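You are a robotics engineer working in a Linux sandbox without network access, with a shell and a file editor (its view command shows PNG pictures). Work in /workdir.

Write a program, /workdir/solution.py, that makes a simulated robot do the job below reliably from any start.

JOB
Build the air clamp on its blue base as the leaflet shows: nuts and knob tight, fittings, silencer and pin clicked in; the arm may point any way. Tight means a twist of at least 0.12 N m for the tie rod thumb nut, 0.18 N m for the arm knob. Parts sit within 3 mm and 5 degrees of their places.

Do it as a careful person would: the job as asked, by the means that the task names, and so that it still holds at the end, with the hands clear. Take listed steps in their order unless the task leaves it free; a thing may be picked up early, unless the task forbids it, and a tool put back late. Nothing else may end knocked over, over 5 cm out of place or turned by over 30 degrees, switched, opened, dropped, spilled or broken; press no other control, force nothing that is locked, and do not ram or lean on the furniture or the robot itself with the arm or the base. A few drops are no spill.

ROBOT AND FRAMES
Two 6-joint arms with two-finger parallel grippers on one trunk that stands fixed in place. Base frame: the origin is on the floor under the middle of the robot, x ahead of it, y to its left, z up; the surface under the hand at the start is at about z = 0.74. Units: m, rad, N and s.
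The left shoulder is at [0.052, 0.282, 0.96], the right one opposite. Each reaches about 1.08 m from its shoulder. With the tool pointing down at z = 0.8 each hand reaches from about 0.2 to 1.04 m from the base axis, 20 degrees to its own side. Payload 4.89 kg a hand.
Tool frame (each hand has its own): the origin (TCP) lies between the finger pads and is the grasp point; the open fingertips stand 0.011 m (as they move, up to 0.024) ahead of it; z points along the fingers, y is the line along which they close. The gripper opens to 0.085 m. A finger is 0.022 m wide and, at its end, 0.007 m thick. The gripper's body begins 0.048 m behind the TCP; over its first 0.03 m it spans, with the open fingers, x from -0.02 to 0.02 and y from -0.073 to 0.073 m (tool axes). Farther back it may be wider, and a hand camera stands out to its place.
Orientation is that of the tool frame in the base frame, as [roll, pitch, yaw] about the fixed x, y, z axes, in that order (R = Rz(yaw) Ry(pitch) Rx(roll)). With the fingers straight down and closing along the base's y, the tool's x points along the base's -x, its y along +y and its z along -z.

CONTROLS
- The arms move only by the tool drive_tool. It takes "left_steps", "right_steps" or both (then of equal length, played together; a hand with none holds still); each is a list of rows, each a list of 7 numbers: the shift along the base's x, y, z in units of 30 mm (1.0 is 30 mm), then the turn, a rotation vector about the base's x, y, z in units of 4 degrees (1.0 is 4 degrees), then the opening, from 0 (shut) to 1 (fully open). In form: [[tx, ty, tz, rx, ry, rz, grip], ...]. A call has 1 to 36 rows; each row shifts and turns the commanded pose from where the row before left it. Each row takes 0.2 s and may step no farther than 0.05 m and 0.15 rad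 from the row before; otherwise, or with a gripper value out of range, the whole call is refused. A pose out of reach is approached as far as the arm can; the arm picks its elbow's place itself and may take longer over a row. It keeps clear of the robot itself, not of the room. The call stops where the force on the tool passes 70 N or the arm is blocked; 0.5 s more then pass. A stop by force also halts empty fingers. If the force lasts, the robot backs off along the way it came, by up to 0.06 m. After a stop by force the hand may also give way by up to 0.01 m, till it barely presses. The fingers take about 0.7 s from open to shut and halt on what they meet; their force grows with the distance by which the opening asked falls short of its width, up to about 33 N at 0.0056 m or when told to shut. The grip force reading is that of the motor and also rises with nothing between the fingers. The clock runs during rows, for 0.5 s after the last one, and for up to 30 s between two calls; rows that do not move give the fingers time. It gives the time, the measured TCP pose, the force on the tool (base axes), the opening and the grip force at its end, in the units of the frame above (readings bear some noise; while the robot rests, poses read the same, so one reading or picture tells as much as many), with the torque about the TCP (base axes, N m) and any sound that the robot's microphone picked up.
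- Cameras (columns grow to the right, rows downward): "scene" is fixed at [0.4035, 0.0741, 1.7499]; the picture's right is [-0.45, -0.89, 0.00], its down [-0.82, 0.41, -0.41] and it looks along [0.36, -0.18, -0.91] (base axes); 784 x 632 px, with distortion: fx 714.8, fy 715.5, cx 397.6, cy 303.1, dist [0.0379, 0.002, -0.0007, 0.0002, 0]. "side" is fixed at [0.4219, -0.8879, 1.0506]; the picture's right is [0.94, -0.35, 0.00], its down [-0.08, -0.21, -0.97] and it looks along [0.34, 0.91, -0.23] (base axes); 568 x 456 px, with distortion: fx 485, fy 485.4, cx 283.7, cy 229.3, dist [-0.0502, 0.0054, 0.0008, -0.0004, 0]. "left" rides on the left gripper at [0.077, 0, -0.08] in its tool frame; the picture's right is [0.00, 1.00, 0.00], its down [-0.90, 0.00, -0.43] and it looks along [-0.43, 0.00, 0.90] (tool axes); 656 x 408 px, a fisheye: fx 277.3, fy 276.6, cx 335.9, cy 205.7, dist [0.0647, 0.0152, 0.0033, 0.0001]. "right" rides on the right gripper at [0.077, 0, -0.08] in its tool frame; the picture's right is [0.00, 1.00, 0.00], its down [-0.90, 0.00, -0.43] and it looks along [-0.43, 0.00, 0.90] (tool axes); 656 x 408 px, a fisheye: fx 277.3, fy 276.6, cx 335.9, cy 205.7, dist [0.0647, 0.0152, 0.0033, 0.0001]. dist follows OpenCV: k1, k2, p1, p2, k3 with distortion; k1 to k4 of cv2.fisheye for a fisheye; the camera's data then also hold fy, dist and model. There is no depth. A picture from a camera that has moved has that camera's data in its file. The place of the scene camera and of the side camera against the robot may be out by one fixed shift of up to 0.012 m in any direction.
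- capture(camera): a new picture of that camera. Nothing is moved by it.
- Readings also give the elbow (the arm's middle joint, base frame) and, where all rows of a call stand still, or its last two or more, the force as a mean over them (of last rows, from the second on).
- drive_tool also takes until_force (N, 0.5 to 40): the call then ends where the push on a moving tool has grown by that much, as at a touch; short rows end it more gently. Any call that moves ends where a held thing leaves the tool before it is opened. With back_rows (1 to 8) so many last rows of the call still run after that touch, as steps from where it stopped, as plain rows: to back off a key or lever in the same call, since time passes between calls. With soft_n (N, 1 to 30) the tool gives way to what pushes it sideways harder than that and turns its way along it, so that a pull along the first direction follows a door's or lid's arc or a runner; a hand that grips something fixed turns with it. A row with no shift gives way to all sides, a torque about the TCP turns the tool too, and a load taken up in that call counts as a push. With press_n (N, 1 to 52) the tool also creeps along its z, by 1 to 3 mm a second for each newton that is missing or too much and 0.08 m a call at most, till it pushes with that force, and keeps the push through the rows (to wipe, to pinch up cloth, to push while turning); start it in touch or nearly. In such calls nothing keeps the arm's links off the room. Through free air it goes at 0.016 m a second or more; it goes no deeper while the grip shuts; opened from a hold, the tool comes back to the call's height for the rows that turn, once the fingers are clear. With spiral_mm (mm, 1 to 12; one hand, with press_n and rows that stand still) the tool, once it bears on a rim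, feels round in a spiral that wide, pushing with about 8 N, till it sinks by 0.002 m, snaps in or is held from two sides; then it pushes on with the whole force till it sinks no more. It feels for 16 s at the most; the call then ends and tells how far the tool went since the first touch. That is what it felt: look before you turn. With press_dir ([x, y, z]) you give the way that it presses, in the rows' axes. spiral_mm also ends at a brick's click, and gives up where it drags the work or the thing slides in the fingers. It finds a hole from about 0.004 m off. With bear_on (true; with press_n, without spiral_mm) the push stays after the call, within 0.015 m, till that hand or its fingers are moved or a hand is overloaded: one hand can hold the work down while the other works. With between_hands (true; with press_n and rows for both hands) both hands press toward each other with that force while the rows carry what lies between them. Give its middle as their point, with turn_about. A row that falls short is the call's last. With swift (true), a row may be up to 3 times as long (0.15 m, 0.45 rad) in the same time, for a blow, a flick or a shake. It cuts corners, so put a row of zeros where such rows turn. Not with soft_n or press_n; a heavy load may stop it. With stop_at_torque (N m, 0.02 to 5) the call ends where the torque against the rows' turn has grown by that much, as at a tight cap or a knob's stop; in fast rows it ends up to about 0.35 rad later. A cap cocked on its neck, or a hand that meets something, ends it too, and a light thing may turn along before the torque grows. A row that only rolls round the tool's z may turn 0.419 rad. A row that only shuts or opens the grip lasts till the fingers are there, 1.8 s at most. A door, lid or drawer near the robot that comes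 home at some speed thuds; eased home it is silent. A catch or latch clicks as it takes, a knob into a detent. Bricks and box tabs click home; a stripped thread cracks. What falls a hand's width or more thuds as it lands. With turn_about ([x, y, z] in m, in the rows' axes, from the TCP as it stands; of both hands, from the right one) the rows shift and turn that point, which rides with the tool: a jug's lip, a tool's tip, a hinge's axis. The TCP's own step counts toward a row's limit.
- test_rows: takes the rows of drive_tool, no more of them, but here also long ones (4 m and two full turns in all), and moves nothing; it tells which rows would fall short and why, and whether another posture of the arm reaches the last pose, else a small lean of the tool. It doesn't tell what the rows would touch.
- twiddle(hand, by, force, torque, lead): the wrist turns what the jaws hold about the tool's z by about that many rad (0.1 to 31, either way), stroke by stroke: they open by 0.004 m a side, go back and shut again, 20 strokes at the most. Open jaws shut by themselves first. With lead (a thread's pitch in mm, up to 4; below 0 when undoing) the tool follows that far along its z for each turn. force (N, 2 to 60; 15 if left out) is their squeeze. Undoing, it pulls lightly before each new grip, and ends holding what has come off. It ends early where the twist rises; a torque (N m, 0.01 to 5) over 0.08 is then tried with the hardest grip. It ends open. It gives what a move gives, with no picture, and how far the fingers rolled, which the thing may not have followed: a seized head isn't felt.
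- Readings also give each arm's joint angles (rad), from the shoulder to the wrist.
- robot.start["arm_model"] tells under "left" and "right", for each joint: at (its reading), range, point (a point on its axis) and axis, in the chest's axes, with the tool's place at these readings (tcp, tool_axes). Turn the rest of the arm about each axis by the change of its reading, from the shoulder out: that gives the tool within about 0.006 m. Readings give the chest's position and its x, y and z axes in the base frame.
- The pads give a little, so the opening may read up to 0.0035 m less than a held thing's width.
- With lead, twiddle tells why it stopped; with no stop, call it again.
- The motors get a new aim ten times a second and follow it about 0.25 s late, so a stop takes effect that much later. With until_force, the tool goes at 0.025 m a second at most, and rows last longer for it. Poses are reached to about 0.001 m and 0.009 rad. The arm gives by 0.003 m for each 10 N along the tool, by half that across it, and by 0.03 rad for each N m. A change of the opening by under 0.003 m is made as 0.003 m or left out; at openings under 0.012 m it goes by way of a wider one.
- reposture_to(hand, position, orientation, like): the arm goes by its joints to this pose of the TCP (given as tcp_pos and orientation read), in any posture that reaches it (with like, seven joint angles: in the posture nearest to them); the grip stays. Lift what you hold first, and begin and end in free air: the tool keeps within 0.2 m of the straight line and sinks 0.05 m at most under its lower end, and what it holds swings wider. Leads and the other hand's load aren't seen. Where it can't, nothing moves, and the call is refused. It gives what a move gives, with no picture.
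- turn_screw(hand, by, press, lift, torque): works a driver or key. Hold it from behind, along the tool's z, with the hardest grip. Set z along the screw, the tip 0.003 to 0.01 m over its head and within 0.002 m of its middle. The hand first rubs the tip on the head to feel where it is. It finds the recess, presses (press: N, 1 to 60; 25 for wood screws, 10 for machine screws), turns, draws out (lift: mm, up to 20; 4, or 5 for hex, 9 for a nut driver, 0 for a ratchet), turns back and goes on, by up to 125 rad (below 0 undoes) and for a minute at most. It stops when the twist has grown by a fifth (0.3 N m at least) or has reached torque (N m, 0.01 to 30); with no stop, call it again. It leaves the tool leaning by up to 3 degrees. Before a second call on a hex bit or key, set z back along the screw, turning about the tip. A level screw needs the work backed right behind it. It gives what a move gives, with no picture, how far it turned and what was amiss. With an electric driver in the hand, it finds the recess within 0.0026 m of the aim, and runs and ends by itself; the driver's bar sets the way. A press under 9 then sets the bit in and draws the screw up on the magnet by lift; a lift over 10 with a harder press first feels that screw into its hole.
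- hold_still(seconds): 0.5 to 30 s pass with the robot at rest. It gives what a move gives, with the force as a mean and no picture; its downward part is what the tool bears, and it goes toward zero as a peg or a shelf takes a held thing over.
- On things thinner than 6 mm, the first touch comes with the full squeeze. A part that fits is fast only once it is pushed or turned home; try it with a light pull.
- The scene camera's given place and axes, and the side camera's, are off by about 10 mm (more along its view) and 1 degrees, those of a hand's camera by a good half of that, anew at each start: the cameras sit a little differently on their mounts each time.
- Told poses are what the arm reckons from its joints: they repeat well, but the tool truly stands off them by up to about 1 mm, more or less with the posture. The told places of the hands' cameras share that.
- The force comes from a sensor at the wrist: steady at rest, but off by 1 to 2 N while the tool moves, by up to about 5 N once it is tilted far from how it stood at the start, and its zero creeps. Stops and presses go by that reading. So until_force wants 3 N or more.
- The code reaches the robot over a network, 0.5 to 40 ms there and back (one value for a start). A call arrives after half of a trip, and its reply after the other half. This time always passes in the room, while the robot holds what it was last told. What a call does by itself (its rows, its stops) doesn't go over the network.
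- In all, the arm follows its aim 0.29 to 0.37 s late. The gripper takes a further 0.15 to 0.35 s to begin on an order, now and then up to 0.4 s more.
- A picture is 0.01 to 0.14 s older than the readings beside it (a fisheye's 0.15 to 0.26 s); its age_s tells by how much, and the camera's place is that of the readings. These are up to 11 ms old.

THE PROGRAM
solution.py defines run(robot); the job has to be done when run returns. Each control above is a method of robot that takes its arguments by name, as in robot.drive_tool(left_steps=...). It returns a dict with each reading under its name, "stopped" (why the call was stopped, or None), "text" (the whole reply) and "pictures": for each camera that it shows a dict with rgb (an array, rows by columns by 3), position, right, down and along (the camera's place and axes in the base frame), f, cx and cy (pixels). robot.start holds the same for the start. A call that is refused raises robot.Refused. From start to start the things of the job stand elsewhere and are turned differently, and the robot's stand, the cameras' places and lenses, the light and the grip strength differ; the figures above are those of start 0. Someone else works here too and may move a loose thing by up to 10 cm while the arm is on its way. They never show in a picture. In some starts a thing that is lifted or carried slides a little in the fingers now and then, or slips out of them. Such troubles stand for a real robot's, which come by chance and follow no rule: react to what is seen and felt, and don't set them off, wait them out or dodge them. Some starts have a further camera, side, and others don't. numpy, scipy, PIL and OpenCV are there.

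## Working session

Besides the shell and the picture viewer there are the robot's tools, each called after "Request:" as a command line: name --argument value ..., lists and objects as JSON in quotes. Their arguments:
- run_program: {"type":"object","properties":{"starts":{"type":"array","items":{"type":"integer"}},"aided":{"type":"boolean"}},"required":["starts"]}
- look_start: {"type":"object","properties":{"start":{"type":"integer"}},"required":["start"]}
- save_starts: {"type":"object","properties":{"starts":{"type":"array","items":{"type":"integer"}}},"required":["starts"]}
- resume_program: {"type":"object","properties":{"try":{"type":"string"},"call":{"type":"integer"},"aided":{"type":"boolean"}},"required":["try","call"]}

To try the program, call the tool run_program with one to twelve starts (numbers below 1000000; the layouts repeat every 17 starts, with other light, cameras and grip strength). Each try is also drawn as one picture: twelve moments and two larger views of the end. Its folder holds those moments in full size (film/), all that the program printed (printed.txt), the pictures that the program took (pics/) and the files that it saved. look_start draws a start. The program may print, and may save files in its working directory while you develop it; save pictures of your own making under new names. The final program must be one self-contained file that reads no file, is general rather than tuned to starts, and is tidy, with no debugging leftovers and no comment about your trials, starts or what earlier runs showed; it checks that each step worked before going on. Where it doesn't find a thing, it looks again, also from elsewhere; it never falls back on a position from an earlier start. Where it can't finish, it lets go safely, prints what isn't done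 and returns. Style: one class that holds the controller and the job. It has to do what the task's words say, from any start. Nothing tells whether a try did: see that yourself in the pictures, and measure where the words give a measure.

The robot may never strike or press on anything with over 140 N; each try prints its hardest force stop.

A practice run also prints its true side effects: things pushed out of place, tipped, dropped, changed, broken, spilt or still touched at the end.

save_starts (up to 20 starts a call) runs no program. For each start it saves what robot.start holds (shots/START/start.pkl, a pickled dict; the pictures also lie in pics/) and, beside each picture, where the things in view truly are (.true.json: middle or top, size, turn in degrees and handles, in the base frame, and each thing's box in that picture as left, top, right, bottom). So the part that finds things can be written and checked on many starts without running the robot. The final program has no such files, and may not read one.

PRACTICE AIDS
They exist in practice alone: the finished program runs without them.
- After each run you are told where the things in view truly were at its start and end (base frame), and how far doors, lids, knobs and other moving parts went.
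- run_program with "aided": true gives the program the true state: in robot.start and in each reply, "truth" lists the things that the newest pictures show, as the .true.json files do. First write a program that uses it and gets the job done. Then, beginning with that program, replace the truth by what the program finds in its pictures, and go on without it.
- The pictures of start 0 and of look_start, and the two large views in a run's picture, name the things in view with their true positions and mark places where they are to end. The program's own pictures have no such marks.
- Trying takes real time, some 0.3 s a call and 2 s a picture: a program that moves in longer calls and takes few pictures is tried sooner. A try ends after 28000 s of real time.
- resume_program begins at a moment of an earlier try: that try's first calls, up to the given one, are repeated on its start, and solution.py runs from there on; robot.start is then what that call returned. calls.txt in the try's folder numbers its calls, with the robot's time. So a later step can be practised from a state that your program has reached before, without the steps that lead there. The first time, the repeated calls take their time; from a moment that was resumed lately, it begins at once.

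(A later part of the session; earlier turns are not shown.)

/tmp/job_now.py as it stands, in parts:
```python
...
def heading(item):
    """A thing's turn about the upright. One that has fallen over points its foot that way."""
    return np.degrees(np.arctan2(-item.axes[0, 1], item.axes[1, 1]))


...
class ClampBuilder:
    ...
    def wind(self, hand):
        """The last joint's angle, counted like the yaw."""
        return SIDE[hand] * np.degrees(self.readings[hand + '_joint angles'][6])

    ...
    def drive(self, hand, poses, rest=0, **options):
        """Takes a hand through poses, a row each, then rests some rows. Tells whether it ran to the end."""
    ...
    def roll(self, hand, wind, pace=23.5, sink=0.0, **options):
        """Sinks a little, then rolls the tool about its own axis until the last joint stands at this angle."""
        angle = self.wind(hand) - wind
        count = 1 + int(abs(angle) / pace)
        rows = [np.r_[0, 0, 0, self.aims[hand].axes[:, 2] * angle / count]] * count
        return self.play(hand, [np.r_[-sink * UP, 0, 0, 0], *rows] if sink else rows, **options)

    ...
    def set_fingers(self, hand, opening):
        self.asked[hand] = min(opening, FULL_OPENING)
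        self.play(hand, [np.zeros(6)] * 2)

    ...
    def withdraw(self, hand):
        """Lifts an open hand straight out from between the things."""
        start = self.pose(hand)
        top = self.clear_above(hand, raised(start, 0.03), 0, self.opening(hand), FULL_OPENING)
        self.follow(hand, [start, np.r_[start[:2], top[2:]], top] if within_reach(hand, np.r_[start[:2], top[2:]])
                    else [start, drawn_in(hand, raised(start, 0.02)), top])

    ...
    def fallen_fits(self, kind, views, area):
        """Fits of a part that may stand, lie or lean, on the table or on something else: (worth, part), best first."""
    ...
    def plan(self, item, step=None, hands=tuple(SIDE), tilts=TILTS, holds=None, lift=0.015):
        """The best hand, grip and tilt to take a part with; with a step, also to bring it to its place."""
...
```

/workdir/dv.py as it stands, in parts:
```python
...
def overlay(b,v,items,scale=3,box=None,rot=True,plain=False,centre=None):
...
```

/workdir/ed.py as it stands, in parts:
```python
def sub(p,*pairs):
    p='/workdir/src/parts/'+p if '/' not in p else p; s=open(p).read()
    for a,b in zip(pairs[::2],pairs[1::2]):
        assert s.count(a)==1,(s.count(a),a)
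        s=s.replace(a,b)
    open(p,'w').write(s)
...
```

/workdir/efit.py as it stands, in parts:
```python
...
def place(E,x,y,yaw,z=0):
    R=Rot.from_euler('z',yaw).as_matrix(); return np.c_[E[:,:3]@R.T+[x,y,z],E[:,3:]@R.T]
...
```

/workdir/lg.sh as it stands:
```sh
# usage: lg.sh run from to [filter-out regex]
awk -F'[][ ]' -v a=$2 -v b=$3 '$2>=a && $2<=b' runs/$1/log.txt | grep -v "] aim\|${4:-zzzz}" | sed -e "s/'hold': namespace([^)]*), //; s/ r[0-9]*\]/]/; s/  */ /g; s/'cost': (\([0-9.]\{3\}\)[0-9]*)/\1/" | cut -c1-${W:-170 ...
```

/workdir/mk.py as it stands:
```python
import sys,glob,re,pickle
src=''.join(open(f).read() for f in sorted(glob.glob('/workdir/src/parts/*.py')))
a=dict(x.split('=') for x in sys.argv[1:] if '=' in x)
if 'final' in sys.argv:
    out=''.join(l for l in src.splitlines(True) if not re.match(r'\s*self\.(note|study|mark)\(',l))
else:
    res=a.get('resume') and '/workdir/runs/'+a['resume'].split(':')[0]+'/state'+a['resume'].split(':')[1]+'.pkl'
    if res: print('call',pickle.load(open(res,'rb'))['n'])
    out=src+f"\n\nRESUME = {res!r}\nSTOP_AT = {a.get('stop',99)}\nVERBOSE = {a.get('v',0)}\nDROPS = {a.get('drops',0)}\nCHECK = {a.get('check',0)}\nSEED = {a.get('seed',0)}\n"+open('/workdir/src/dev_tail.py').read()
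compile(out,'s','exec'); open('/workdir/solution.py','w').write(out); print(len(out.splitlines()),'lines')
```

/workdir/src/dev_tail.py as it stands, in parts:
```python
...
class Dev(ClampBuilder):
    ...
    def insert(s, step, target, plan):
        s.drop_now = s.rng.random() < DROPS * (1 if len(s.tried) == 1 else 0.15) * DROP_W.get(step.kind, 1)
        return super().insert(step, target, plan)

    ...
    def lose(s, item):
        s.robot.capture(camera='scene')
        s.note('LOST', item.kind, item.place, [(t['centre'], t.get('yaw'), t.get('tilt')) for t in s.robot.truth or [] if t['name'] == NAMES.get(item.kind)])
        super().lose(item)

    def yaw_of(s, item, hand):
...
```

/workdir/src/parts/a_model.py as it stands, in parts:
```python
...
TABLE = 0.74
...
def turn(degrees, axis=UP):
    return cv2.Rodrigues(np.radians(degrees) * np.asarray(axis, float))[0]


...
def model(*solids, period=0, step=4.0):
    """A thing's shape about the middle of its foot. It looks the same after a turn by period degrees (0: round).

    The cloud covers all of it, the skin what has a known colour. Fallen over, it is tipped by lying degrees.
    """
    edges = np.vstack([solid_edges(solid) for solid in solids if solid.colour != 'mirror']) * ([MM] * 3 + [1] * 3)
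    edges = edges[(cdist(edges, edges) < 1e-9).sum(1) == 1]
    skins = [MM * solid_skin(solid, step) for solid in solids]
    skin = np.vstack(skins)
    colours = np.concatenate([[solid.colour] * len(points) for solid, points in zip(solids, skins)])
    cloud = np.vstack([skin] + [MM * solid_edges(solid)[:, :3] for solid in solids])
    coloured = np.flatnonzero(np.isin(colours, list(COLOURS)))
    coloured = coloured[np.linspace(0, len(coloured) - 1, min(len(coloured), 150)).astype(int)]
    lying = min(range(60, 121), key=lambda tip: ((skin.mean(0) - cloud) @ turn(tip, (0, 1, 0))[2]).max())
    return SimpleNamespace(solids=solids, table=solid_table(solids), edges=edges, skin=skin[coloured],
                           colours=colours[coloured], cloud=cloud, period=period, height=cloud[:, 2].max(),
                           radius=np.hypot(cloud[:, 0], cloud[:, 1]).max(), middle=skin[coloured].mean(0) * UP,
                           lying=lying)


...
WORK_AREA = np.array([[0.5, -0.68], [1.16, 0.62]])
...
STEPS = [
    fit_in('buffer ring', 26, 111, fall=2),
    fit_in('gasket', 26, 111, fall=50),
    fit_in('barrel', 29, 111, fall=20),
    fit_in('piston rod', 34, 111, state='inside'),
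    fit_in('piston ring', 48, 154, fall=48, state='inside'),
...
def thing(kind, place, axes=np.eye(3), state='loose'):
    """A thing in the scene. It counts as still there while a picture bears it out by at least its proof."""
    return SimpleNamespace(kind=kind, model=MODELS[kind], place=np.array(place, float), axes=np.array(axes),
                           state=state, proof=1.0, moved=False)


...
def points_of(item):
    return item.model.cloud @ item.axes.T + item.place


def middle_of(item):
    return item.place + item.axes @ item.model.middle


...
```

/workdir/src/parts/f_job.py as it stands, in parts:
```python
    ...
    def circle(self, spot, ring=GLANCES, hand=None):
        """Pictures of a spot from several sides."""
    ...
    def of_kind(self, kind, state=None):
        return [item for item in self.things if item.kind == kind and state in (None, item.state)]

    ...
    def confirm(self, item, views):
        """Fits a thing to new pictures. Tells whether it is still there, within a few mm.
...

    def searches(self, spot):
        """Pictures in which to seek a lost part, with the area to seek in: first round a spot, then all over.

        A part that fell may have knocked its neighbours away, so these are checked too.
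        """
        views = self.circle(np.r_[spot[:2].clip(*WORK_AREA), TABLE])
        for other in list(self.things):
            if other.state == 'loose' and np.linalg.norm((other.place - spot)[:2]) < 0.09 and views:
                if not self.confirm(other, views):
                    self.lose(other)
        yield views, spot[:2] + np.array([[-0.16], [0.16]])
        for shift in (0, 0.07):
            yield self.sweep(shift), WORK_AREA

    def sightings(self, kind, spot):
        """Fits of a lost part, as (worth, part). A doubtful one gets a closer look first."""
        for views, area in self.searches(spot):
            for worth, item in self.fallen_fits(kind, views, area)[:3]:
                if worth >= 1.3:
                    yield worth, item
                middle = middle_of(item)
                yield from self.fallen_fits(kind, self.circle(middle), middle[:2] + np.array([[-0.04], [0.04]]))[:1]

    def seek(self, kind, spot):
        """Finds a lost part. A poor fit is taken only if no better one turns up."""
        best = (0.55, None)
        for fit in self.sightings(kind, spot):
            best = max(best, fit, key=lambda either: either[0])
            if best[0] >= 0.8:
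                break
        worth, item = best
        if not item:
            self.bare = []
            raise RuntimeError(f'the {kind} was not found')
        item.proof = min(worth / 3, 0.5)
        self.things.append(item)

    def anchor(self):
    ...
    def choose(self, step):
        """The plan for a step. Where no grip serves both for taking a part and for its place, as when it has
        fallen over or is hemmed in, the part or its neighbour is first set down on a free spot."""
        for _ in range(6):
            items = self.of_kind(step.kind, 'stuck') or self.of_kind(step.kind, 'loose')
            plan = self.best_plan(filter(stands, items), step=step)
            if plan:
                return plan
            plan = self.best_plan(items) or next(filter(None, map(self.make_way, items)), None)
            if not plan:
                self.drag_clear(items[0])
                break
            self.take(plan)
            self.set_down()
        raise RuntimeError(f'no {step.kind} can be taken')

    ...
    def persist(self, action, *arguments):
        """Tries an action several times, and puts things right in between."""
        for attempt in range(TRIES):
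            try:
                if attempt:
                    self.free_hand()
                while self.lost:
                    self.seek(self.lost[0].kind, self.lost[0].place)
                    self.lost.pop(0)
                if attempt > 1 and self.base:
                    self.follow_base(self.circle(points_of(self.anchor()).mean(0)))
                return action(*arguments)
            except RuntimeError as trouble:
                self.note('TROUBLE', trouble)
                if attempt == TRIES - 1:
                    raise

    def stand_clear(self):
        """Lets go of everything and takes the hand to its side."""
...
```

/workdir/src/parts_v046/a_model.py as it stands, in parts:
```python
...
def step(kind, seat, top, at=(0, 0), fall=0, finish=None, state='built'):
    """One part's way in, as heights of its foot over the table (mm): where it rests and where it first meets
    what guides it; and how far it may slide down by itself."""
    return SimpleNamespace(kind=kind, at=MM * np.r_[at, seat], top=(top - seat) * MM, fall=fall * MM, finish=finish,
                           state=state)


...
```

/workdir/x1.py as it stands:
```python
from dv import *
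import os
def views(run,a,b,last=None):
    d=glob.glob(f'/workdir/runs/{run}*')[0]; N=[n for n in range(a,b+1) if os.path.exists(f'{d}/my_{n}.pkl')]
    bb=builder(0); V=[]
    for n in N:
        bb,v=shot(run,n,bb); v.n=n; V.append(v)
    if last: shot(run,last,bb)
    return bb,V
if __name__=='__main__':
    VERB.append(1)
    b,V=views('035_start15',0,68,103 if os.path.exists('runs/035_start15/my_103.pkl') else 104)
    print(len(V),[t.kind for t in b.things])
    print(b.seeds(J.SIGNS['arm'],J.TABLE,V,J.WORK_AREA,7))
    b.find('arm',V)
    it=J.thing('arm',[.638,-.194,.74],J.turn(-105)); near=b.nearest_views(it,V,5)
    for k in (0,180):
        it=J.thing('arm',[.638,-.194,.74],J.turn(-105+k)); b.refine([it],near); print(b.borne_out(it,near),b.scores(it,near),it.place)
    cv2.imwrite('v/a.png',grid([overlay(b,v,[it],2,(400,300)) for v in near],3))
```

```bash
cd /workdir; cat src/parts/d_find.py; cat dv.py
```

```text
    def calibrate(self, base, views):
        """Fits both cameras' mounts and the base's pose to views from all round the base."""
        def in_camera(view, point):
            eye, axes = self.camera(view)
            return (point - eye) @ axes

        def misses(unknown):
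            self.errors['left'][:2], self.errors['right'][:2] = unknown[:12].reshape(2, 2, 3)
            seen = np.array([in_camera(view, np.r_[unknown[12:], TABLE]) for view in views]) - marks
            return np.r_[np.ravel(seen * (1, 1, 0.4)) / MM, unknown[:12] / 0.01]

        for reach, step in ((0.018, 0.002), (0.004, 0.001)):
            marks = []
            for view in views:
                self.things = [thing('base', base.place, base.axes)]
                self.search(self.things[0], [view], reach, step, rises=np.linspace(-reach, reach, 9))
                marks.append(in_camera(view, self.things[0].place))
            first = np.r_[self.errors['left'][:2].ravel(), self.errors['right'][:2].ravel(), base.place[:2]]
            best = least_squares(misses, first, loss='cauchy', x_scale=MM).x
            misses(best)
            base.place[:2] = best[12:]
        self.things = [base]
        self.search(base, views, 0.001, 0.001, np.arange(-6, 7, 1.5))
        self.refine([base], views, reaches=(4, 4, 3, 2, 1.5), calibrate=True)

    # ---------------------------------------------------------------- finding things

    def nearest_views(self, item, views, count):
        """The views that show most of a thing from closest by."""
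        points = item.model.skin[::1 + len(item.model.skin) // 30] @ item.axes.T + item.place
        views = sorted(views, key=lambda view: np.linalg.norm(points.mean(0) - view.told_eye))[:3 * count]
        worth = [self.visible(view, points, ()).mean() / np.linalg.norm(points.mean(0) - view.told_eye) ** 2
                 for view in views]
        return [views[index] for index in np.argsort(worth)[::-1][:count] if worth[index] > 0]

    def covered(self, view, things):
        """Which of a picture's pixels lie on these things."""
        mask = np.zeros(view.usable.shape, np.uint8)
        for item in things:
            if self.visible(view, points_of(item)[::20], ()).any():
                cv2.fillConvexPoly(mask, cv2.convexHull(self.project(view, points_of(item)).astype(np.int32)), 1)
        return mask > 0

    def remember_table(self, views):
        """Keeps pictures with the loose parts blanked out, to tell a lost part from what has always been there."""
        for view in views:
            mask = self.covered(view, [item for item in self.things if item.state == 'loose'])
            view.tones[mask], view.edges[mask] = 9, 0
        self.bare = views

    def chart(self, sign, foot, views, area, known=()):
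        """A map in cells of 2 mm of how well the views show a sign over a level, but for the known things."""
        colour, height, inner, outer = sign
        xs, ys = (np.arange(low, high, 10 * MM) for low, high in area.T)
        coarse = np.stack(np.meshgrid(xs, ys, [foot + height * MM], indexing='ij'), -1).reshape(-1, 3)
        total, weights = np.zeros((2, 5 * len(xs), 5 * len(ys)))
        for view in views:
            rays = self.camera(view)[0] - coarse
            length = np.linalg.norm(rays, axis=1)
            weight = (np.maximum(rays[:, 2], 0) / length) ** 6 / length ** 4
            close = length < 0.6
            weight[close] *= self.visible(view, coarse[close], ())
            layers = np.c_[self.project(view, coarse), weight * close].reshape(len(xs), len(ys), 3)
            layers = cv2.resize(layers.astype(np.float32), None, fx=5, fy=5)
            match = colour_match(sample(view.tones, layers), colour) * ~sample(self.covered(view, known), layers)
            total += layers[..., 2] * match
            weights += layers[..., 2]
        span = np.arange(-(outer + 6) // 2, (outer + 6) // 2 + 1) * 2.0
        radius = np.hypot(*np.meshgrid(span, span))
        inside = (radius >= inner) & (radius <= outer)
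        around = ~inside & (radius <= outer + 6)
        return cv2.filter2D(total / (weights + 1), -1, inside / inside.sum() - around / around.sum())

    def seeds(self, sign, foot, views, area, count, known=()):
        """The free places on a level that show a sign best, and better than the bare table does."""
        fit = self.chart(sign, foot, views, area, known)
        fit -= cv2.dilate(self.chart(sign, foot, self.bare, area).clip(0), np.ones((3, 3)))
        peaks = np.argwhere((fit == cv2.dilate(fit, np.ones((sign[3] // 2 + 5,) * 2))) & (fit > 0.04))
        peaks = peaks[np.argsort(-fit[tuple(peaks.T)])]
        places = np.c_[area[0] + (peaks - 2) * 2 * MM, np.full(len(peaks), foot)]
        free = (place for place in places if self.gap(place + np.outer((4, sign[1]), MM * UP), self.things) > 0)
        return list(itertools.islice(free, count))

    @staticmethod
    def gap(points, things):
        """The least distance of some points from some things, taken without their bores."""
        filled = np.r_[np.ones(7), 0]
        return min([distance(other.model.table * filled, (points - other.place) @ other.axes).min()
                    for other in things], default=1.0)

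    def borne_out(self, item, views):
        """How well the views bear out a thing: under 1 is too little."""
        edge, colour, count = self.scores(item, views)
        return float(min(edge[0] / 0.45, colour[0] / 0.3) * (1 + edge[0] + colour[0]) / 1.75) if count >= 8 else 0.0

    def candidates(self, kind, views, count, level, area, tip=0):
        """Fits a kind of thing, tipped by an angle, to the places on a level that show its sign.

        Gives the best fits, each with the views that tell most about it.
        """
        sign, period, axes, rough = SIGNS[kind], MODELS[kind].period, turn(-tip, (0, 1, 0)), []
        if tip:
            colour = 'olive' if kind == 'fitting' else sign[0]
            sign = (colour, middle_of(resting(kind, np.zeros(3), axes))[2] / MM, 0, 8)
        if tip % 180:
            period = 360 if kind in ONE_WAY_UP else 180
        tries = 15 if kind == 'nut' else 2 * count + 5
        known = [item for item in self.things if item.kind == kind or (self.bare and item.state == 'loose')]
        for spot in self.seeds(sign, level, views, area, tries, known):
            item = resting(kind, spot, axes)
            near = self.nearest_views(item, views, 5)
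            if near and period:
                reach, step = (0.032, 0.004) if MODELS[kind].period else (0.012, 0.002)
                self.search(item, near[:5 if tip else 2], reach, step, np.arange(0, period, 10) - period / 2)
                for end_for_end in range(0, period, 180):
                    twin = thing(kind, item.place, item.axes)
                    score = self.search(twin, near[:3], 0.006, 0.002, end_for_end + np.arange(-6, 7, 3))
                    rough.append((score, twin, near))
            elif near:
                if self.bare:
                    self.search(item, near[:3], 0.012, 0.002)
                rough.append((self.search(item, near[:3], 0.005, 0.001), item, near))
        for _, item, near in sorted(rough, key=lambda candidate: -candidate[0])[:3 * count + 2]:
            self.search(item, near, 0.003, 0.001, (-2, 0, 2) if period else (0,))
            self.refine([item], near, reaches=(2, 1.5))
            yield item, near

    def has_room(self, item):
        """Whether a thing stands clear of all known things."""
        body = item.model.skin @ item.axes.T + item.place
        known = any(np.linalg.norm(middle_of(item) - middle_of(other)) < 0.8 * item.model.radius
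                    for other in self.of_kind(item.kind))
        return not known and self.gap(body[body[:, 2] > body[:, 2].min() + MM], self.things) > -3 * MM

    def find(self, kind, views, count):
        """Adds up to count further things of a kind that stand as they were laid out."""
        fits = [(self.borne_out(item, near), item)
                for item, near in self.candidates(kind, views, count, FEET[kind], WORK_AREA)]
        self.note('find', kind, sorted([round(c[0], 2) for c in fits])[::-1])
        for worth, item in sorted(fits, key=lambda fit: -fit[0]):
            if worth >= (0.8 if kind in PUSH_FITS else 1.2) and count and self.has_room(item):
                item.proof = min(worth / 2, 1)
                self.things.append(item)
                count -= 1

    def all_round(self, item, views):
        """Near 1 if a thing's edges are borne out in all directions, as they are not by a stray line or a shadow."""
        weakest, total, directions = 0, 0, circle(0, 0, 0, 10)[:, 3:5]
        for view in views:
            _, pixels, normals = self.seen_edges(view, item)
            support, weights = (doubled(normals) * sample(view.edges, pixels)).sum(1), (normals @ directions.T) ** 2
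            weakest += len(pixels) * (support @ weights / (weights.sum(0) + 1)).min()
            total += support.sum()
        return np.clip(weakest / max(0.6 * total, 1), 0, 1)

    def novelty(self, item, views):
        """How well the views bear out a thing that was not there before. It counts less where known things
        hide most of it, or where only one view shows it."""
        seen, all_told = (np.array([self.visible(view, points_of(item)[::5], things).mean() for view in views])
                          for things in (self.things, ()))
        in_sight = min(seen.sum() / max(0.7 * all_told.sum(), 0.1), 1) * (1 if (seen > 0.3).sum() > 1 else 0.5)
        before = self.borne_out(item, self.nearest_views(item, self.bare, 3)) if self.bare else 0
        return in_sight * self.all_round(item, views) * max(self.borne_out(item, views) - max(before, 0), 0)

    def leaning_fit(self, item, views):
        """The best fit near that of a flat part, taken to lean with one edge on the table."""
        spot, near, fits = np.r_[middle_of(item)[:2], TABLE], self.nearest_views(item, views, 5), []
        for angle, axis in itertools.product((-40, -28, -16, 16, 28, 40), turn(heading(item)).T[:2]):
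            twin = resting(item.kind, spot, turn(angle, axis) @ turn(heading(item)))
            fits.append((self.search(twin, near, 0.014, 0.002, (-4, 0, 4) if item.model.period else (0,)), twin))
        twin = max(fits, key=lambda fit: fit[0])[1]
        self.refine([twin], near, freedom=(5, 5, 3, 8, 8, 5), reaches=(4, 3, 2, 1.5))
        return 0.9 * self.novelty(twin, near) * (self.gap(points_of(twin), self.things) < 4 * MM), twin

    def fallen_fits(self, kind, views, area):
        """Fits of a part that may stand, lie or lean, on the table or on something else: (worth, part), best first."""
        tips = [0] + [MODELS[kind].lying] * (not MODELS[kind].period) + [180] * (kind in ONE_WAY_UP)
        anchor, fits = self.anchor(), []
        supports = [other for other in self.things if other.kind != 'leaflet']
        levels = [TABLE, RACK_TOP, TABLE + 0.028] + [points_of(anchor)[:, 2].max()] * (anchor is not self.base)
        for level, tip in itertools.product(levels, tips):
            for item, near in self.candidates(kind, views, 1, level, area.clip(*WORK_AREA), tip):
                if level == TABLE:
                    fits.append((self.novelty(item, near), thing(kind, item.place, item.axes)))
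                self.search(item, near, 0.002, 0.001, rises=MM * np.arange(-8, 9, 2))
                self.refine([item], near, freedom=(5, 5, 5, 8, 8, 5), reaches=(4, 3, 2, 1.5))
                low = points_of(item)[:, 2].min() - TABLE
                if abs(low) < 3 * MM or (low > 0 and self.gap(points_of(item), supports) < 4 * MM):
                    fits.append((0.9 * self.novelty(item, near), item))
        if MODELS[kind].height < MODELS[kind].radius:
            fits += [self.leaning_fit(item, views) for _, item in sorted(fits, key=lambda fit: -fit[0])[:3]]
        best = []
        for worth, item in sorted(fits, key=lambda fit: -fit[0]):
            apart = all(np.linalg.norm(middle_of(item) - middle_of(other)) > 0.025 for _, other in best)
            if worth > 0.35 and apart and self.has_room(item):
                best.append((worth, item))
        self.note('fallen', kind, [(round(w, 2), (middle_of(i) * 1000).round(), round(np.degrees(np.arccos(i.axes[2, 2].clip(-1, 1))))) for w, i in best[:4]])
        return best

    def find_leaflet(self, views):
        """Finds the leaflet, which leans back from the robot and must not be touched."""
        candidates = []
        for place in self.seeds(SIGNS['leaflet'], TABLE, views, WORK_AREA, 2):
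            leaflet = thing('leaflet', place - (0.06, 0, 0), turn(-LEAFLET_LEAN, (0, 1, 0)), 'fixed')
            near = self.nearest_views(leaflet, views, 8)
            for step in (0.012, 0.012, 0.012, 0.012, 0.006, 0.003, 0.002):
                self.search(leaflet, near, 4 * step, step, 400 * step * np.arange(-1, 2))
            self.refine([leaflet], near, reaches=(4, 3, 2))
            for aside in np.arange(-0.09, 0.1, 0.015):
                shifted = thing('leaflet', leaflet.place + aside * leaflet.axes[:, 1], leaflet.axes, 'fixed')
                self.search(shifted, near, 0.008, 0.002)
                candidates.append((self.borne_out(shifted, near), shifted))
        worth, leaflet = max(candidates, key=lambda candidate: candidate[0], default=(0, None))
        self.note('leaflet', worth, leaflet and leaflet.place)
        return [leaflet] if worth > 0.6 else []

import numpy as np, cv2, pickle, glob, sys, time, types, importlib.util
np.set_printoptions(precision=2, suppress=True, linewidth=200)
def source(): return ''.join(open(f).read() for f in sorted(glob.glob('/workdir/src/parts/*.py')))
open('/tmp/job_now.py','w').write(source())
sp=importlib.util.spec_from_file_location('job','/tmp/job_now.py'); J=importlib.util.module_from_spec(sp); sp.loader.exec_module(J)
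from t1 import truth
SETS={0:'runs/027_start0',**{i:f'runs/028_start{i}' for i in (1,2,3,4,5,6,10,14)}}
NAMES={'tie rod thumb nut':'nut','cylinder gasket':'gasket','buffer ring':'buffer ring','cylinder barrel':'barrel','piston rod':'piston rod','piston ring':'piston ring','cylinder head':'head','rod bush':'bush','rod wiper':'wiper','clamp arm':'arm','arm knob':'knob'}
J.ClampBuilder.note=lambda s,*w: VERB and print(*w)
VERB=[]
def shot(run,n,b=None):
    d=sorted(glob.glob(f'/workdir/runs/{run}*'))[0]; p=pickle.load(open(f'{d}/my_{n}.pkl','rb')); b=b or builder(0); b.errors=p['errors']; b.grey=p['grey']
    b.things=[J.thing(*t) for t in p['things']]; b.base=b.things[0] if b.things else None; p['picture']['rgb']=np.ascontiguousarray(cv2.imread(f'{d}/my_{n}.png')[...,::-1])
    v=b.make_view(p['hand'],p['picture'],p['readings']); v.rec=p; return b,v
def builder(s=0):
    return J.ClampBuilder(types.SimpleNamespace(start=pickle.load(open(f'shots/{s%17}/start.pkl','rb'))))
def load(s):
    b=builder(s); V=[]
    for k,p in enumerate(pickle.load(open(SETS[s]+'/my_views.pkl','rb'))):
        p['rgb']=np.ascontiguousarray(cv2.imread(f'{SETS[s]}/my_{k}.png')[...,::-1]); v=b.make_view(p['hand'],p,p['now']); v.tag=p['tag']; v.k=k; V.append(v)
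    return b,V
def true_thing(t):
    k=NAMES[t['name']]; yaw=t['yaw']-(90 if k in('gasket','barrel','head') else 0); R=J.turn(yaw)
    p=np.r_[t['centre'][:2],t['foot_top_z'][0]]
    return J.thing(k,p,R)
def overlay(b,v,items,scale=3,box=None,rot=True,plain=False,centre=None):
    im=cv2.resize(np.clip((v.lens['rgb']*128./v.grey)[...,::-1],0,255).astype(np.uint8),None,fx=scale,fy=scale,interpolation=cv2.INTER_CUBIC); U=[]
    for it in items:
        P,u,n=b.seen_edges(v,it); U.append(u)
        if not plain:
            for q in (u+.5)*scale-.5: cv2.circle(im,(int(q[0]*16),int(q[1]*16)),14,(255,0,255),-1,cv2.LINE_AA,4)
    if box:
        it=items[0]; c=b.project(v,it.place+it.axes[:,2]*it.model.height/2 if centre is None else centre)*scale
        x=int(np.clip(c[0]-box[0]/2,0,im.shape[1]-box[0])); y=int(np.clip(c[1]-box[1]/2,0,im.shape[0]-box[1])); im=im[y:y+box[1],x:x+box[0]]
    return np.ascontiguousarray(im[::-1,::-1] if rot else im)
def grid(ims,cols):
    ims=list(ims)
    while len(ims)%cols: ims.append(np.zeros_like(ims[0]))
    return np.vstack([np.hstack(ims[i:i+cols]) for i in range(0,len(ims),cols)])
```

```bash
cd /workdir; grep -n "CHECK" -A32 src/dev_tail.py | sed -n 1,90p; W=200 ./lg.sh 049_start111 0 9999 "route\|press" | head -70
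```

```text
155:        dev.check_tight() if CHECK == 2 else dev.build()
156:        if CHECK == 1 and dev.done == len(STEPS):
157-            dev.check_tight()
158-    except SystemExit:
159-        print('stopped at', STOP_AT)
160-    except Exception:
161-        print(_tb.format_exc()[-900:])
162-        dev.note(_tb.format_exc())
163-    print('calls', dev.robot.n, 'real', round(_tm.time() - dev.t0), 'cpu', round(_tm.process_time()))
[598 1420s] CALL drive_tool stopped in row 13 (left hand): the torque grew by the amount asked; the commanded pose is now the measured one None
[604 1430s] CALL drive_tool stopped in row 20 (left hand): the torque grew by the amount asked; the commanded pose is now the measured one None
[610 1445s] CALL drive_tool stopped in row 29 (left hand): the torque grew by the amount asked; the commanded pose is now the measured one None
[626 1480s] fork [ 0.071 -0.398 0.128] 24.80 [-1.6, 0.7, 3.4]
[629 1483s] CALL drive_tool stopped in row 4 (left hand): the torque grew by the amount asked; the commanded pose is now the measured one None
[635 1490s] CALL drive_tool stopped in row 6 (left hand): the torque grew by the amount asked; the commanded pose is now the measured one None
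```

```bash
cd /workdir; for r in runs/047_* runs/048_*; do echo -n "$r: "; awk '/STEP 15/{f=1} /STEP 16/{f=0} f' $r/log.txt | grep "tighten\|TWIST" | sed -e 's/^\[[^]]*\]//; s/  */ /g' | cut -c1-130 | tr '\n' '|'; echo; done
```

```text
runs/047_start100:  tighten [0.05, 0.07, 0.14] -33.17 27.30 None| tighten [0.03, 0.04, 0.22] -31.91 27.30 None| tighten [0.16, 0.07, -0.01] 8.08 27.50 stopped in row 10 (left hand): the torque grew by the amount asked; the commanded pose is |
runs/047_start101:  tighten [-0.07, -0.1, 0.11] -31.80 27.50 None| tighten [-0.04, -0.05, 0.18] -31.51 27.30 None| tighten [-0.11, -0.02, -0.01] -18.79 27.50 stopped in row 24 (right hand): the torque grew by the amount asked; the commanded pos|
runs/047_start102:  tighten [0.12, 0.04, 0.14] -35.18 27.70 None| tighten [0.21, -0.02, 0.24] -33.52 27.20 None| tighten [0.16, 0.05, -0.02] 7.91 28.00 stopped in row 9 (right hand): the torque grew by the amount asked; the commanded pose is |
runs/047_start91:  tighten [0.05, 0.0, 0.14] -28.48 27.50 None| tighten [0.2, -0.1, 0.25] -26.59 27.50 None| tighten [-0.05, -0.01, -0.01] 14.32 27.90 stopped in row 10 (right hand): the torque grew by the amount asked; the commanded pose|
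runs/047_start92:  tighten [-0.16, 0.08, 0.13] -33.29 28.00 None| tighten [-0.09, -0.19, 0.2] -31.28 27.50 None| tighten [-0.06, -0.05, -0.02] -28.42 26.90 stopped in row 28 (left hand): the torque grew by the amount asked; the commanded pose|
runs/047_start93:  tighten [0.14, 0.01, 0.15] -33.00 27.50 None| tighten [0.06, -0.16, 0.24] -31.68 27.90 None| tighten [0.09, 0.01, 0.02] 4.93 27.90 stopped in row 11 (left hand): the torque grew by the amount asked; the commanded pose is n|
runs/047_start94:  tighten [-0.23, 0.25, 0.08] -33.12 27.60 None| tighten [-0.23, 0.25, 0.22] -32.49 27.30 None| tighten [-0.12, 0.13, 0.01] -29.39 27.60 stopped in row 28 (left hand): the torque grew by the amount asked; the commanded pose i|
runs/047_start95:  tighten [-0.26, 0.08, 0.13] -38.22 27.60 None| tighten [-0.07, -0.11, 0.21] -37.30 27.90 None| tighten [0.08, -0.13, -0.01] -5.90 27.30 stopped in row 14 (right hand): the torque grew by the amount asked; the commanded pose |
runs/047_start96:  tighten [-0.07, 0.05, 0.14] -35.12 27.30 None| tighten [-0.06, 0.15, 0.21] -34.72 27.70 None| tighten [-0.08, 0.04, 0.02] -20.80 26.90 stopped in row 23 (right hand): the torque grew by the amount asked; the commanded pose |
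runs/047_start97:  tighten [0.31, -0.07, 0.16] -32.03 27.20 None| tighten [0.12, 0.09, 0.3] -30.19 27.20 None|
runs/047_start98:  tighten [0.0, 0.15, 0.14] -32.77 27.20 None| tighten [0.0, 0.05, 0.24] -32.31 27.20 None| tighten [0.0, 0.13, 0.24] -30.88 27.20 None| tighten [0.08, 0.12, 0.02] -9.00 27.20 stopped in row 17 (left hand): the torque grew by the amount asked; the commanded pose is |
runs/047_start99:  tighten [0.04, -0.25, 0.18] -34.72 28.10 None| tighten [0.09, -0.21, 0.22] -31.51 26.90 None| tighten [0.02, -0.26, 0.0] -16.27 27.60 stopped in row 23 (right hand): the torque grew by the amount asked; the commanded pose i|
runs/048_start103:  tighten [-0.19, 0.03, 0.15] -32.72 27.20 None| tighten [-0.18, 0.08, 0.24] -31.91 27.20 None| tighten [-0.18, 0.0, 0.01] 12.32 27.60 stopped in row 7 (left hand): the torque grew by the amount asked; the commanded pose is n|
runs/048_start104: 
runs/048_start105:  tighten [0.03, -0.09, 0.18] -32.77 27.60 None| tighten [-0.01, -0.03, 0.25] -31.51 27.90 None| tighten [0.01, -0.03, -0.02] -13.18 27.20 stopped in row 21 (left hand): the torque grew by the amount asked; the commanded pose |
runs/048_start106:  tighten [-0.18, -0.12, 0.13] -35.01 27.60 None| tighten [-0.13, -0.13, 0.21] -33.69 27.60 None| tighten [-0.16, -0.12, -0.02] -12.72 27.20 stopped in row 20 (right hand): the torque grew by the amount asked; the commanded pos|
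runs/048_start107:  tighten [0.07, 0.05, 0.17] -28.19 28.00 None| tighten [0.02, 0.03, 0.25] -27.79 27.20 None| tighten [0.01, 0.05, 0.01] -0.80 27.50 stopped in row 19 (right hand): the torque grew by the amount asked; the commanded pose is|
runs/048_start108:  tighten [0.05, 0.22, 0.12] -28.30 27.30 None| tighten [0.01, 0.21, 0.25] -27.22 27.30 None| tighten [0.08, 0.23, -0.02] 15.53 27.90 stopped in row 8 (right hand): the torque grew by the amount asked; the commanded pose is|
runs/048_start109: 
runs/048_start110:  tighten [0.21, 0.05, 0.17] -32.89 27.30 None| tighten [0.25, -0.04, 0.23] -31.68 27.30 None| tighten [0.27, -0.02, -0.01] 10.20 27.90 stopped in row 8 (left hand): the torque grew by the amount asked; the commanded pose is|
runs/048_start111:  tighten [-0.11, 0.01, 0.15] -32.72 27.20 None| tighten [-0.08, 0.0, 0.29] -30.48 27.20 None|
runs/048_start112:  tighten [-0.41, 0.02, 0.13] -38.22 28.00 None| tighten [-0.38, -0.05, 0.22] -36.78 28.00 None| tighten [-0.03, -0.11, -0.02] -4.81 26.90 stopped in row 15 (right hand): the torque grew by the amount asked; the commanded pose|
runs/048_start113:  tighten [-0.14, -0.1, 0.13] -35.12 27.20 None| tighten [-0.02, -0.13, 0.19] -34.49 27.60 None| tighten [0.06, -0.01, 0.0] -28.42 27.20 stopped in row 26 (right hand): the torque grew by the amount asked; the commanded pose i|
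runs/048_start117: 
```

```bash
cd /workdir; cat > /tmp/q1.py <<'E'
import sys; sys.path.insert(0,'/workdir')
from x1 import *
b,V=views('048_start104',200,206)
print([v.n for v in V])
v=V[-1]
for t in b.things:
    if np.linalg.norm(t.place[:2]-(.75,.04))<.2: print(t.kind,t.state,t.place*1000,J.heading(t))
cv2.imwrite('v/a.png',overlay(b,v,[t for t in b.things if np.linalg.norm(t.place[:2]-(.75,.04))<.2],2))
E
python /tmp/q1.py
```

```text
[201, 204]
base fixed [ 863.864 -110.152  740.   ] -0.05134688587221632
gasket built [ 863.864 -110.152  766.   ] -0.05134688587221632
gasket rack fixed [858.828 193.495 740.   ] -4.519245264877551
head loose [649.636 104.226 740.   ] -84.25542194045748
buffer ring built [ 863.864 -110.152  766.   ] -0.05134688587221632
piston ring loose [686.079  22.704 740.   ] 0.007306448445298221
barrel built [ 863.864 -110.152  769.   ] -0.05134688587221632
nut loose [835.939 110.773 740.   ] 0.0014381652145847752
piston rod loose [808.291  22.85  758.537] -14.873205711736285
```

View /workdir/v/a.png

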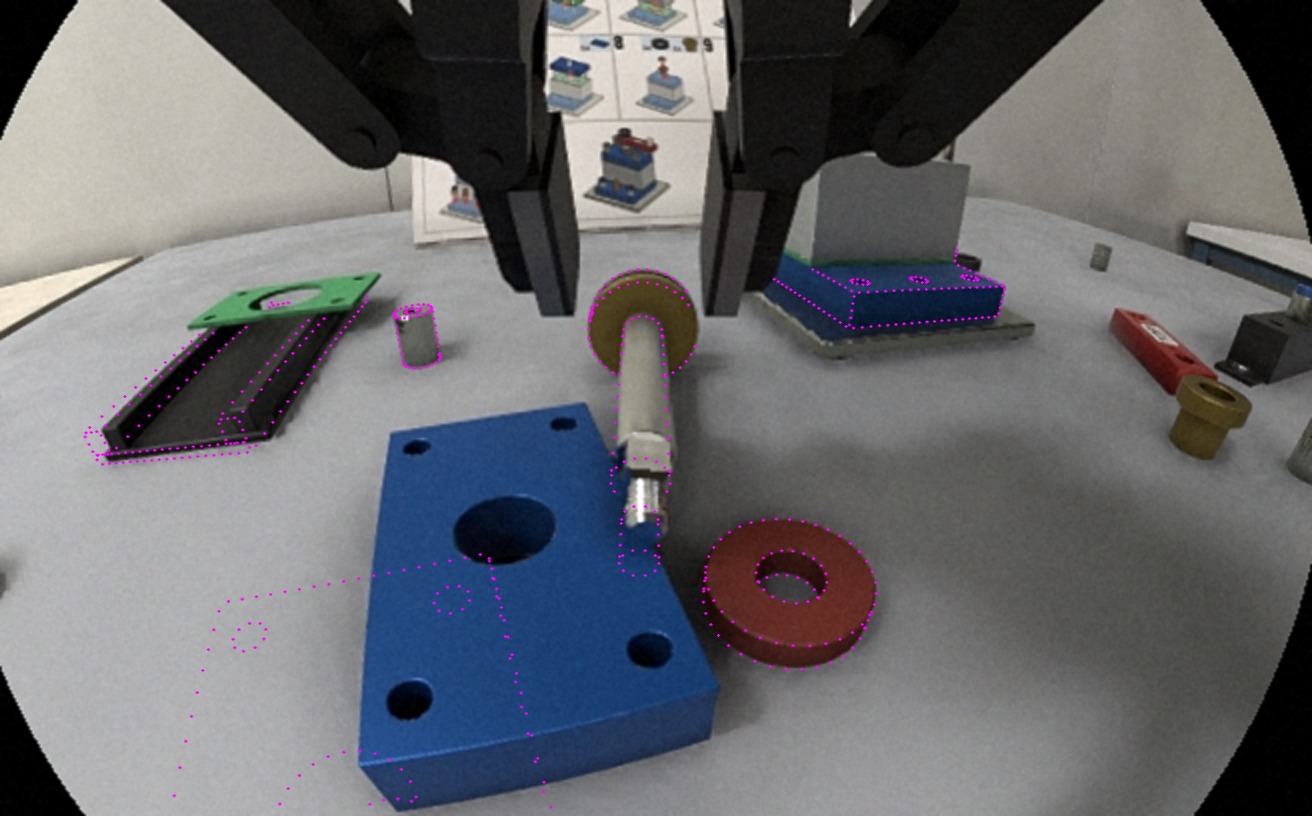

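```bash
cd /workdir; sed -n 95,155p src/dev_tail.py; cat runs/049_start111/printed.txt | head -40
```

```text
            s.note('FORCED DROP', s.held.item.kind, k, len(poses))
            s.drive(hand, poses[:k - 2])
            s.asked[hand] = s.held.width + 0.008
            s.drive(hand, poses[k - 2:k + 2], rest=1)
            s.set_fingers(hand, 0)
        super().follow(hand, stations, opening)

    def true_of(s, item):
        T = [t for t in s.robot.truth or [] if t['name'] == NAMES.get(item.kind)]
        if T:
            t = min(T, key=lambda t: np.linalg.norm(np.array(t['centre']) - item.place))
            return (np.r_[t['centre'][:2], t['foot_top_z'][0]] - item.place) * 1000, t.get('yaw'), t.get('tilt')

    def lose(s, item):
        s.robot.capture(camera='scene')
        s.note('LOST', item.kind, item.place, [(t['centre'], t.get('yaw'), t.get('tilt')) for t in s.robot.truth or [] if t['name'] == NAMES.get(item.kind)])
        super().lose(item)

    def yaw_of(s, item, hand):
        s.robot.capture(camera=hand)
        T = [t for t in s.robot.truth or [] if t['name'] == NAMES[item.kind]]
        if not T:
            return None
        t = min(T, key=lambda t: np.linalg.norm(np.array(t['centre']) - item.place))
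        arm = [a.get('yaw') for a in s.robot.truth if a['name'] == 'clamp arm']
        return t.get('yaw'), t['centre'][2], arm if item.kind == 'knob' else ''

    def check_tight(s):
        for item in s.of_kind('nut') + s.of_kind('knob', 'built'):
            hands = (s.screwing_hand(),) if item.kind == 'knob' else tuple(SIDE)
            plan = next(filter(None, (s.plan(item, hands=hands, tilts=[t], lift=2 * MM) for t in range(13))), None)
            if not plan:
                continue
            hand = plan.hand
            s.reach_for(plan, plan.take)
            other = next(h for h in SIDE if h != hand)
            with s.arm_forked(other) if item.kind == 'knob' else contextlib.nullcontext():
                print(item.kind, item.place, plan.take[3:], s.yaw_of(item, hand))
                level = s.wind(hand)
                for T in (0.12, 0.2, 0.28, 0.4):
                    zero = s.readings[hand + '_ft_torque'][2]
                    s.set_fingers(hand, 0)
                    gripped, w = s.readings[hand + '_ft_torque'][2], s.wind(hand)
                    s.roll(hand, w - 14, pace=0.4, stop_at_torque=T)
                    out = [T, 'zero', zero, 'gripped', gripped, 'stop', bool(s.readings['stopped']), 'rolled', round(w - s.wind(hand), 1), 'tq', s.readings[hand + '_ft_torque'], s.readings[hand + '_ft_force']]
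                    s.set_fingers(hand, plan.hold.width + 0.008)
                    s.roll(hand, level)
                    s.drive(hand, [plan.take])
                    print('   ', *out, s.yaw_of(item, hand))
            s.withdraw(hand)
        s.stand_clear()

    def study(s, item, view):
        s.note('truth-est', s.true_of(item))



def run(robot):
    dev = Dev(robot)
    try:
        dev.check_tight() if CHECK == 2 else dev.build()
nut [0.883 0.076 0.84 ] [44.992  0.   ] (95.0, 0.851, '')
    0.12 zero 0.02 gripped 0.02 stop False rolled 13.8 tq [-0.15, 0.13, 0.0] [0.4, 1.1, -0.1] (95.0, 0.851, '')
    0.2 zero 0.01 gripped 0.0 stop False rolled 14.1 tq [-0.15, 0.02, 0.0] [0.5, 0.9, -0.9] (95.0, 0.851, '')
    0.28 zero 0.01 gripped 0.0 stop False rolled 14.0 tq [-0.09, -0.05, 0.0] [-0.7, 0.7, 0.6] (95.0, 0.851, '')
    0.4 zero 0.01 gripped 0.02 stop False rolled 14.1 tq [-0.17, -0.03, 0.0] [-0.1, 1.3, 0.1] (95.0, 0.851, '')
nut [0.845 0.076 0.84 ] [-45.008   0.   ] (-27.0, 0.851, '')
    0.12 zero 0.02 gripped -0.06 stop True rolled 4.3 tq [0.05, 0.01, 0.0] [0.5, -0.7, -0.2] (-27.0, 0.851, '')
    0.2 zero 0.02 gripped -0.06 stop True rolled 6.7 tq [-0.16, 0.01, -0.01] [0.1, 1.2, -0.6] (-28.0, 0.851, '')
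    0.28 zero 0.02 gripped -0.07 stop True rolled 10.1 tq [-0.14, 0.06, 0.02] [0.3, 1.1, -0.9] (-29.0, 0.851, '')
    0.4 zero 0.02 gripped -0.05 stop False rolled 13.4 tq [-0.03, 0.04, 0.27] [1.5, 0.0, -0.7] (-31.0, 0.851, '')
knob [0.864 0.04  0.883] [-15.008   0.   ] (60.0, 0.891, [-102.0])
    0.12 zero 0.02 gripped 0.03 stop True rolled 0.7 tq [0.0, 0.05, 0.07] [0.6, 0.3, 0.0] (60.0, 0.891, [-102.0])
    0.2 zero 0.02 gripped 0.02 stop True rolled 1.4 tq [-0.03, 0.07, 0.06] [0.8, 0.3, 0.0] (59.0, 0.891, [-103.0])
    0.28 zero 0.03 gripped 0.03 stop False rolled 13.6 tq [-0.08, 0.14, 0.21] [1.4, 0.4, -0.5] (47.0, 0.891, [-103.0])
    0.4 zero 0.03 gripped 0.02 stop False rolled 13.7 tq [-0.17, 0.1, 0.21] [1.4, 1.2, -0.4] (39.0, 0.891, [-103.0])
calls 658 real 414 cpu 6
```

```bash
cd /workdir; cp -r src/parts src/parts_v047; cat > /tmp/e1.py <<'E'
import sys; sys.path.insert(0,'/workdir')
from ed import *
sub('f_job.py','''    def searches(self, spot):
        """Pictures in which to seek a lost part, with the area to seek in: first round a spot, then all over.

        A part that fell may have knocked its neighbours away, so these are checked too.
        """
        views = self.circle(np.r_[spot[:2].clip(*WORK_AREA), TABLE])
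        for other in list(self.things):
            if other.state == 'loose' and np.linalg.norm((other.place - spot)[:2]) < 0.09 and views:
                if not self.confirm(other, views):
                    self.lose(other)
        yield views, spot[:2] + np.array([[-0.16], [0.16]])
''','''    def searches(self, lost):
        """Pictures in which to seek a lost part, with the area to seek in: first round its last place, then all over.

        Its neighbours may have been moved as well, so these are checked too.
        """
        spot = points_of(lost).mean(0)[:2]
        views = self.circle(np.r_[spot.clip(*WORK_AREA), TABLE])
        for other in [other for other in self.things if other.state == 'loose' and views]:
            near = cdist(points_of(other)[:, :2], points_of(lost)[:, :2]).min() < 0.06
            if near and not self.confirm(other, views):
                self.lose(other)
        yield views, spot + np.array([[-0.16], [0.16]])
''','''    def sightings(self, kind, spot):
        """Fits of a lost part, as (worth, part). A doubtful one gets a closer look first."""
        for views, area in self.searches(spot):
            for worth, item in self.fallen_fits(kind, views, area)[:3]:
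                if worth >= 1.3:
                    yield worth, item
                middle = middle_of(item)
                yield from self.fallen_fits(kind, self.circle(middle), middle[:2] + np.array([[-0.04], [0.04]]))[:1]

    def seek(self, kind, spot):
        """Finds a lost part. A poor fit is taken only if no better one turns up."""
        best = (0.55, None)
        for fit in self.sightings(kind, spot):
''','''    def sightings(self, lost):
        """Fits of a lost part, as (worth, part). A doubtful one gets a closer look first."""
        for views, area in self.searches(lost):
            for worth, item in self.fallen_fits(lost.kind, views, area)[:3]:
                if worth >= 1.3:
                    yield worth, item
                close_by = middle_of(item)[:2] + np.array([[-0.04], [0.04]])
                yield from self.fallen_fits(lost.kind, self.circle(middle_of(item)), close_by)[:1]

    def seek(self, lost):
        """Finds a lost part. A poor fit is taken only if no better one turns up.

        One that stays hidden may turn up by the time of its step, and is sought again then.
        """
        best = (0.55, None)
        for fit in self.sightings(lost):
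''','''        if not item:
            self.bare = []
            raise RuntimeError(f'the {kind} was not found')
        item.proof = min(worth / 3, 0.5)
        self.things.append(item)
''','''        if item:
            item.proof = min(worth / 3, 0.5)
            self.things.append(item)
        elif lost.kind == STEPS[self.done].kind:
            self.bare = []
            raise RuntimeError(f'the {lost.kind} was not found')
''','''                    self.seek(self.lost[0].kind, self.lost[0].place)
''','''                    self.seek(self.lost[0])
''','''            items = self.of_kind(step.kind, 'stuck') or self.of_kind(step.kind, 'loose')
''','''            items = self.of_kind(step.kind, 'stuck') or self.of_kind(step.kind, 'loose')
            if not items:
                self.lost.append(thing(step.kind, self.base.place))
                break
''')
sub('a_model.py','''    lying = min(range(60, 121), key=lambda tip: ((skin.mean(0) - cloud) @ turn(tip, (0, 1, 0))[2]).max())
''','''    tips = [90] if period else range(60, 121)
    lying = min(tips, key=lambda tip: ((skin.mean(0) - cloud) @ turn(tip, (0, 1, 0))[2]).max())
''')
E
cat ed.py; python /tmp/e1.py
python - <<'E'
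s=open('/workdir/src/dev_tail.py').read()
a=s.index("                for T in (0.12, 0.2, 0.28, 0.4):"); b=s.index("            s.withdraw(hand)\n        s.stand_clear()")
new='''                for k in range(10 if item.kind == 'knob' else 3):
                    s.drive(hand, [plan.take])
                    s.roll(hand, level + 20)
                    zero = s.readings[hand + '_ft_torque'][2]
                    s.set_fingers(hand, 0)
                    out = ['zero', zero, 'gripped', s.readings[hand + '_ft_torque'][2], 'tq']
                    for piece in range(3):
                        s.roll(hand, s.wind(hand) - 18, pace=2)
                        out += [s.readings[hand + '_ft_torque'][2], s.readings.get('heard') or '', s.readings['stopped'] or '']
                    s.set_fingers(hand, plan.hold.width + 0.008)
                    s.roll(hand, level)
                    print('   ', *out, s.yaw_of(item, hand))
                    if 'crack' in str(out):
                        break
'''
open('/workdir/src/dev_tail.py','w').write(s[:a]+new+s[b:])
E
python mk.py check=2 resume=048_start111:16
```

```text
def sub(p,*pairs):
    p='/workdir/src/parts/'+p if '/' not in p else p; s=open(p).read()
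    for a,b in zip(pairs[::2],pairs[1::2]):
        assert s.count(a)==1,(s.count(a),a)
        s=s.replace(a,b)
    open(p,'w').write(s)
def swap(p,start,end,new):
    p='/workdir/src/parts/'+p if '/' not in p else p; s=open(p).read()
    assert s.count(start)==1,(s.count(start),start)
    i=s.index(start); j=s.index(end,i+len(start)) if end else len(s)
    open(p,'w').write(s[:i]+new+s[j:])
call 565
2029 lines
```

Request:
resume_program --try "048_start111" --call 565 --aided true

```text
start 111: the program ran to its end; ended at 1618 s after 165 calls; force stops 0; side effects: none; picture: runs/050_start111/film.png
truly, at the start (base frame, m): cylinder gasket middle [0.814, 0.348, 0.755], turned -89.0 degrees; cylinder gasket middle [0.894, 0.344, 0.755], turned -84.0 degrees; buffer ring middle [0.782, 0.272, 0.744], turned -90.0 degrees; buffer ring middle [0.75, 0.453, 0.744], turned 58.0 degrees; cylinder barrel middle [0.696, 0.166, 0.765], turned -82.0 degrees; piston rod middle [0.644, 0.058, 0.8], turned -75.0 degrees; piston ring middle [0.702, 0.292, 0.744], turned 142.0 degrees; cylinder head middle [0.913, 0.191, 0.749], turned 134.0 degrees; rod bush middle [0.868, -0.264, 0.752], turned 121.0 degrees; rod wiper middle [0.797, -0.309, 0.744], turned 99.0 degrees; clamp arm middle [0.661, -0.089, 0.747], turned -63.0 degrees; tie rod thumb nut middle [0.824, 0.213, 0.751], turned -168.0 degrees; tie rod thumb nut middle [1.054, -0.184, 0.751], turned -3.0 degrees; tie rod thumb nut middle [0.824, -0.159, 0.751], turned 105.0 degrees; tie rod thumb nut middle [1.05, -0.227, 0.751], turned 68.0 degrees; arm knob middle [0.701, 0.011, 0.749], turned 166.0 degrees
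truly, at the end (base frame, m): cylinder gasket middle [0.864, 0.039, 0.767], turned 90.0 degrees; cylinder gasket middle [0.864, 0.039, 0.82], turned 90.0 degrees; cylinder barrel middle [0.865, 0.039, 0.794], turned -90.0 degrees; piston rod middle [0.864, 0.039, 0.834], turned -108.0 degrees; cylinder head middle [0.865, 0.04, 0.831], turned 90.0 degrees; rod bush middle [0.865, 0.039, 0.836], turned 146.0 degrees; rod wiper middle [0.865, 0.039, 0.852], turned 140.0 degrees; clamp arm middle [0.858, 0.01, 0.875], turned -101.0 degrees; tie rod thumb nut middle [0.883, 0.003, 0.851], turned 145.0 degrees; tie rod thumb nut middle [0.845, 0.076, 0.851], turned -35.0 degrees; tie rod thumb nut middle [0.845, 0.004, 0.851], turned 107.0 degrees; tie rod thumb nut middle [0.883, 0.075, 0.851], turned 86.0 degrees; arm knob middle [0.864, 0.039, 0.891], turned -13.0 degrees; pressure pin middle [0.835, -0.095, 0.76], turned 3.0 degrees; air fitting middle [0.724, -0.21, 0.776], turned -90.0 degrees; air fitting middle [0.724, -0.25, 0.776], turned -90.0 degrees
nut [0.883 0.076 0.84 ] [44.992  0.   ] (95.0, 0.851, '')
    zero 0.03 gripped 0.08 tq 0.15   -0.05   0.33   (88.0, 0.851, '')
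    zero 0.01 gripped 0.03 tq 0.2   -0.01   0.27   (87.0, 0.851, '')
    zero 0.0 gripped -0.04 tq 0.21   0.04   0.28   (85.0, 0.851, '')
nut [0.845 0.076 0.84 ] [-45.008   0.   ] (-28.0, 0.851, '')
    zero 0.02 gripped 0.06 tq 0.0   0.28   0.14   (-33.0, 0.851, '')
    zero 0.01 gripped 0.07 tq 0.06   0.27   0.13   (-34.0, 0.851, '')
    zero 0.02 gripped 0.08 tq 0.04   0.24   0.16   (-35.0, 0.851, '')
knob [0.864 0.04  0.883] [-15.008   0.   ] (60.0, 0.891, [-102.0])
    zero 0.02 gripped 0.02 tq 0.3   0.2   0.36   (32.0, 0.891, [-101.0])
    zero 0.02 gripped 0.01 tq 0.16   0.34   0.4   (3.0, 0.891, [-101.0])
    zero 0.0 gripped 0.0 tq 0.17   0.43   0.04   (-6.0, 0.891, [-102.0])
    zero 0.02 gripped 0.02 tq 0.29   0.33   0.23   (-12.0, 0.891, [-101.0])
    zero 0.02 gripped 0.01 tq 0.37   0.34   0.21   (-12.0, 0.891, [-101.0])
    zero 0.01 gripped 0.02 tq 0.37   0.32   0.23   (-12.0, 0.891, [-101.0])
    zero 0.02 gripped 0.01 tq 0.33   0.33   0.19   (-12.0, 0.891, [-101.0])
    zero 0.01 gripped 0.01 tq 0.36   0.34   0.23   (-12.0, 0.891, [-101.0])
    zero 0.02 gripped 0.02 tq 0.38   0.32   0.24   (-12.0, 0.891, [-101.0])
    zero 0.0 gripped 0.0 tq 0.37   0.29   0.21   (-13.0, 0.891, [-101.0])
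calls 730 real 862 cpu 5
```

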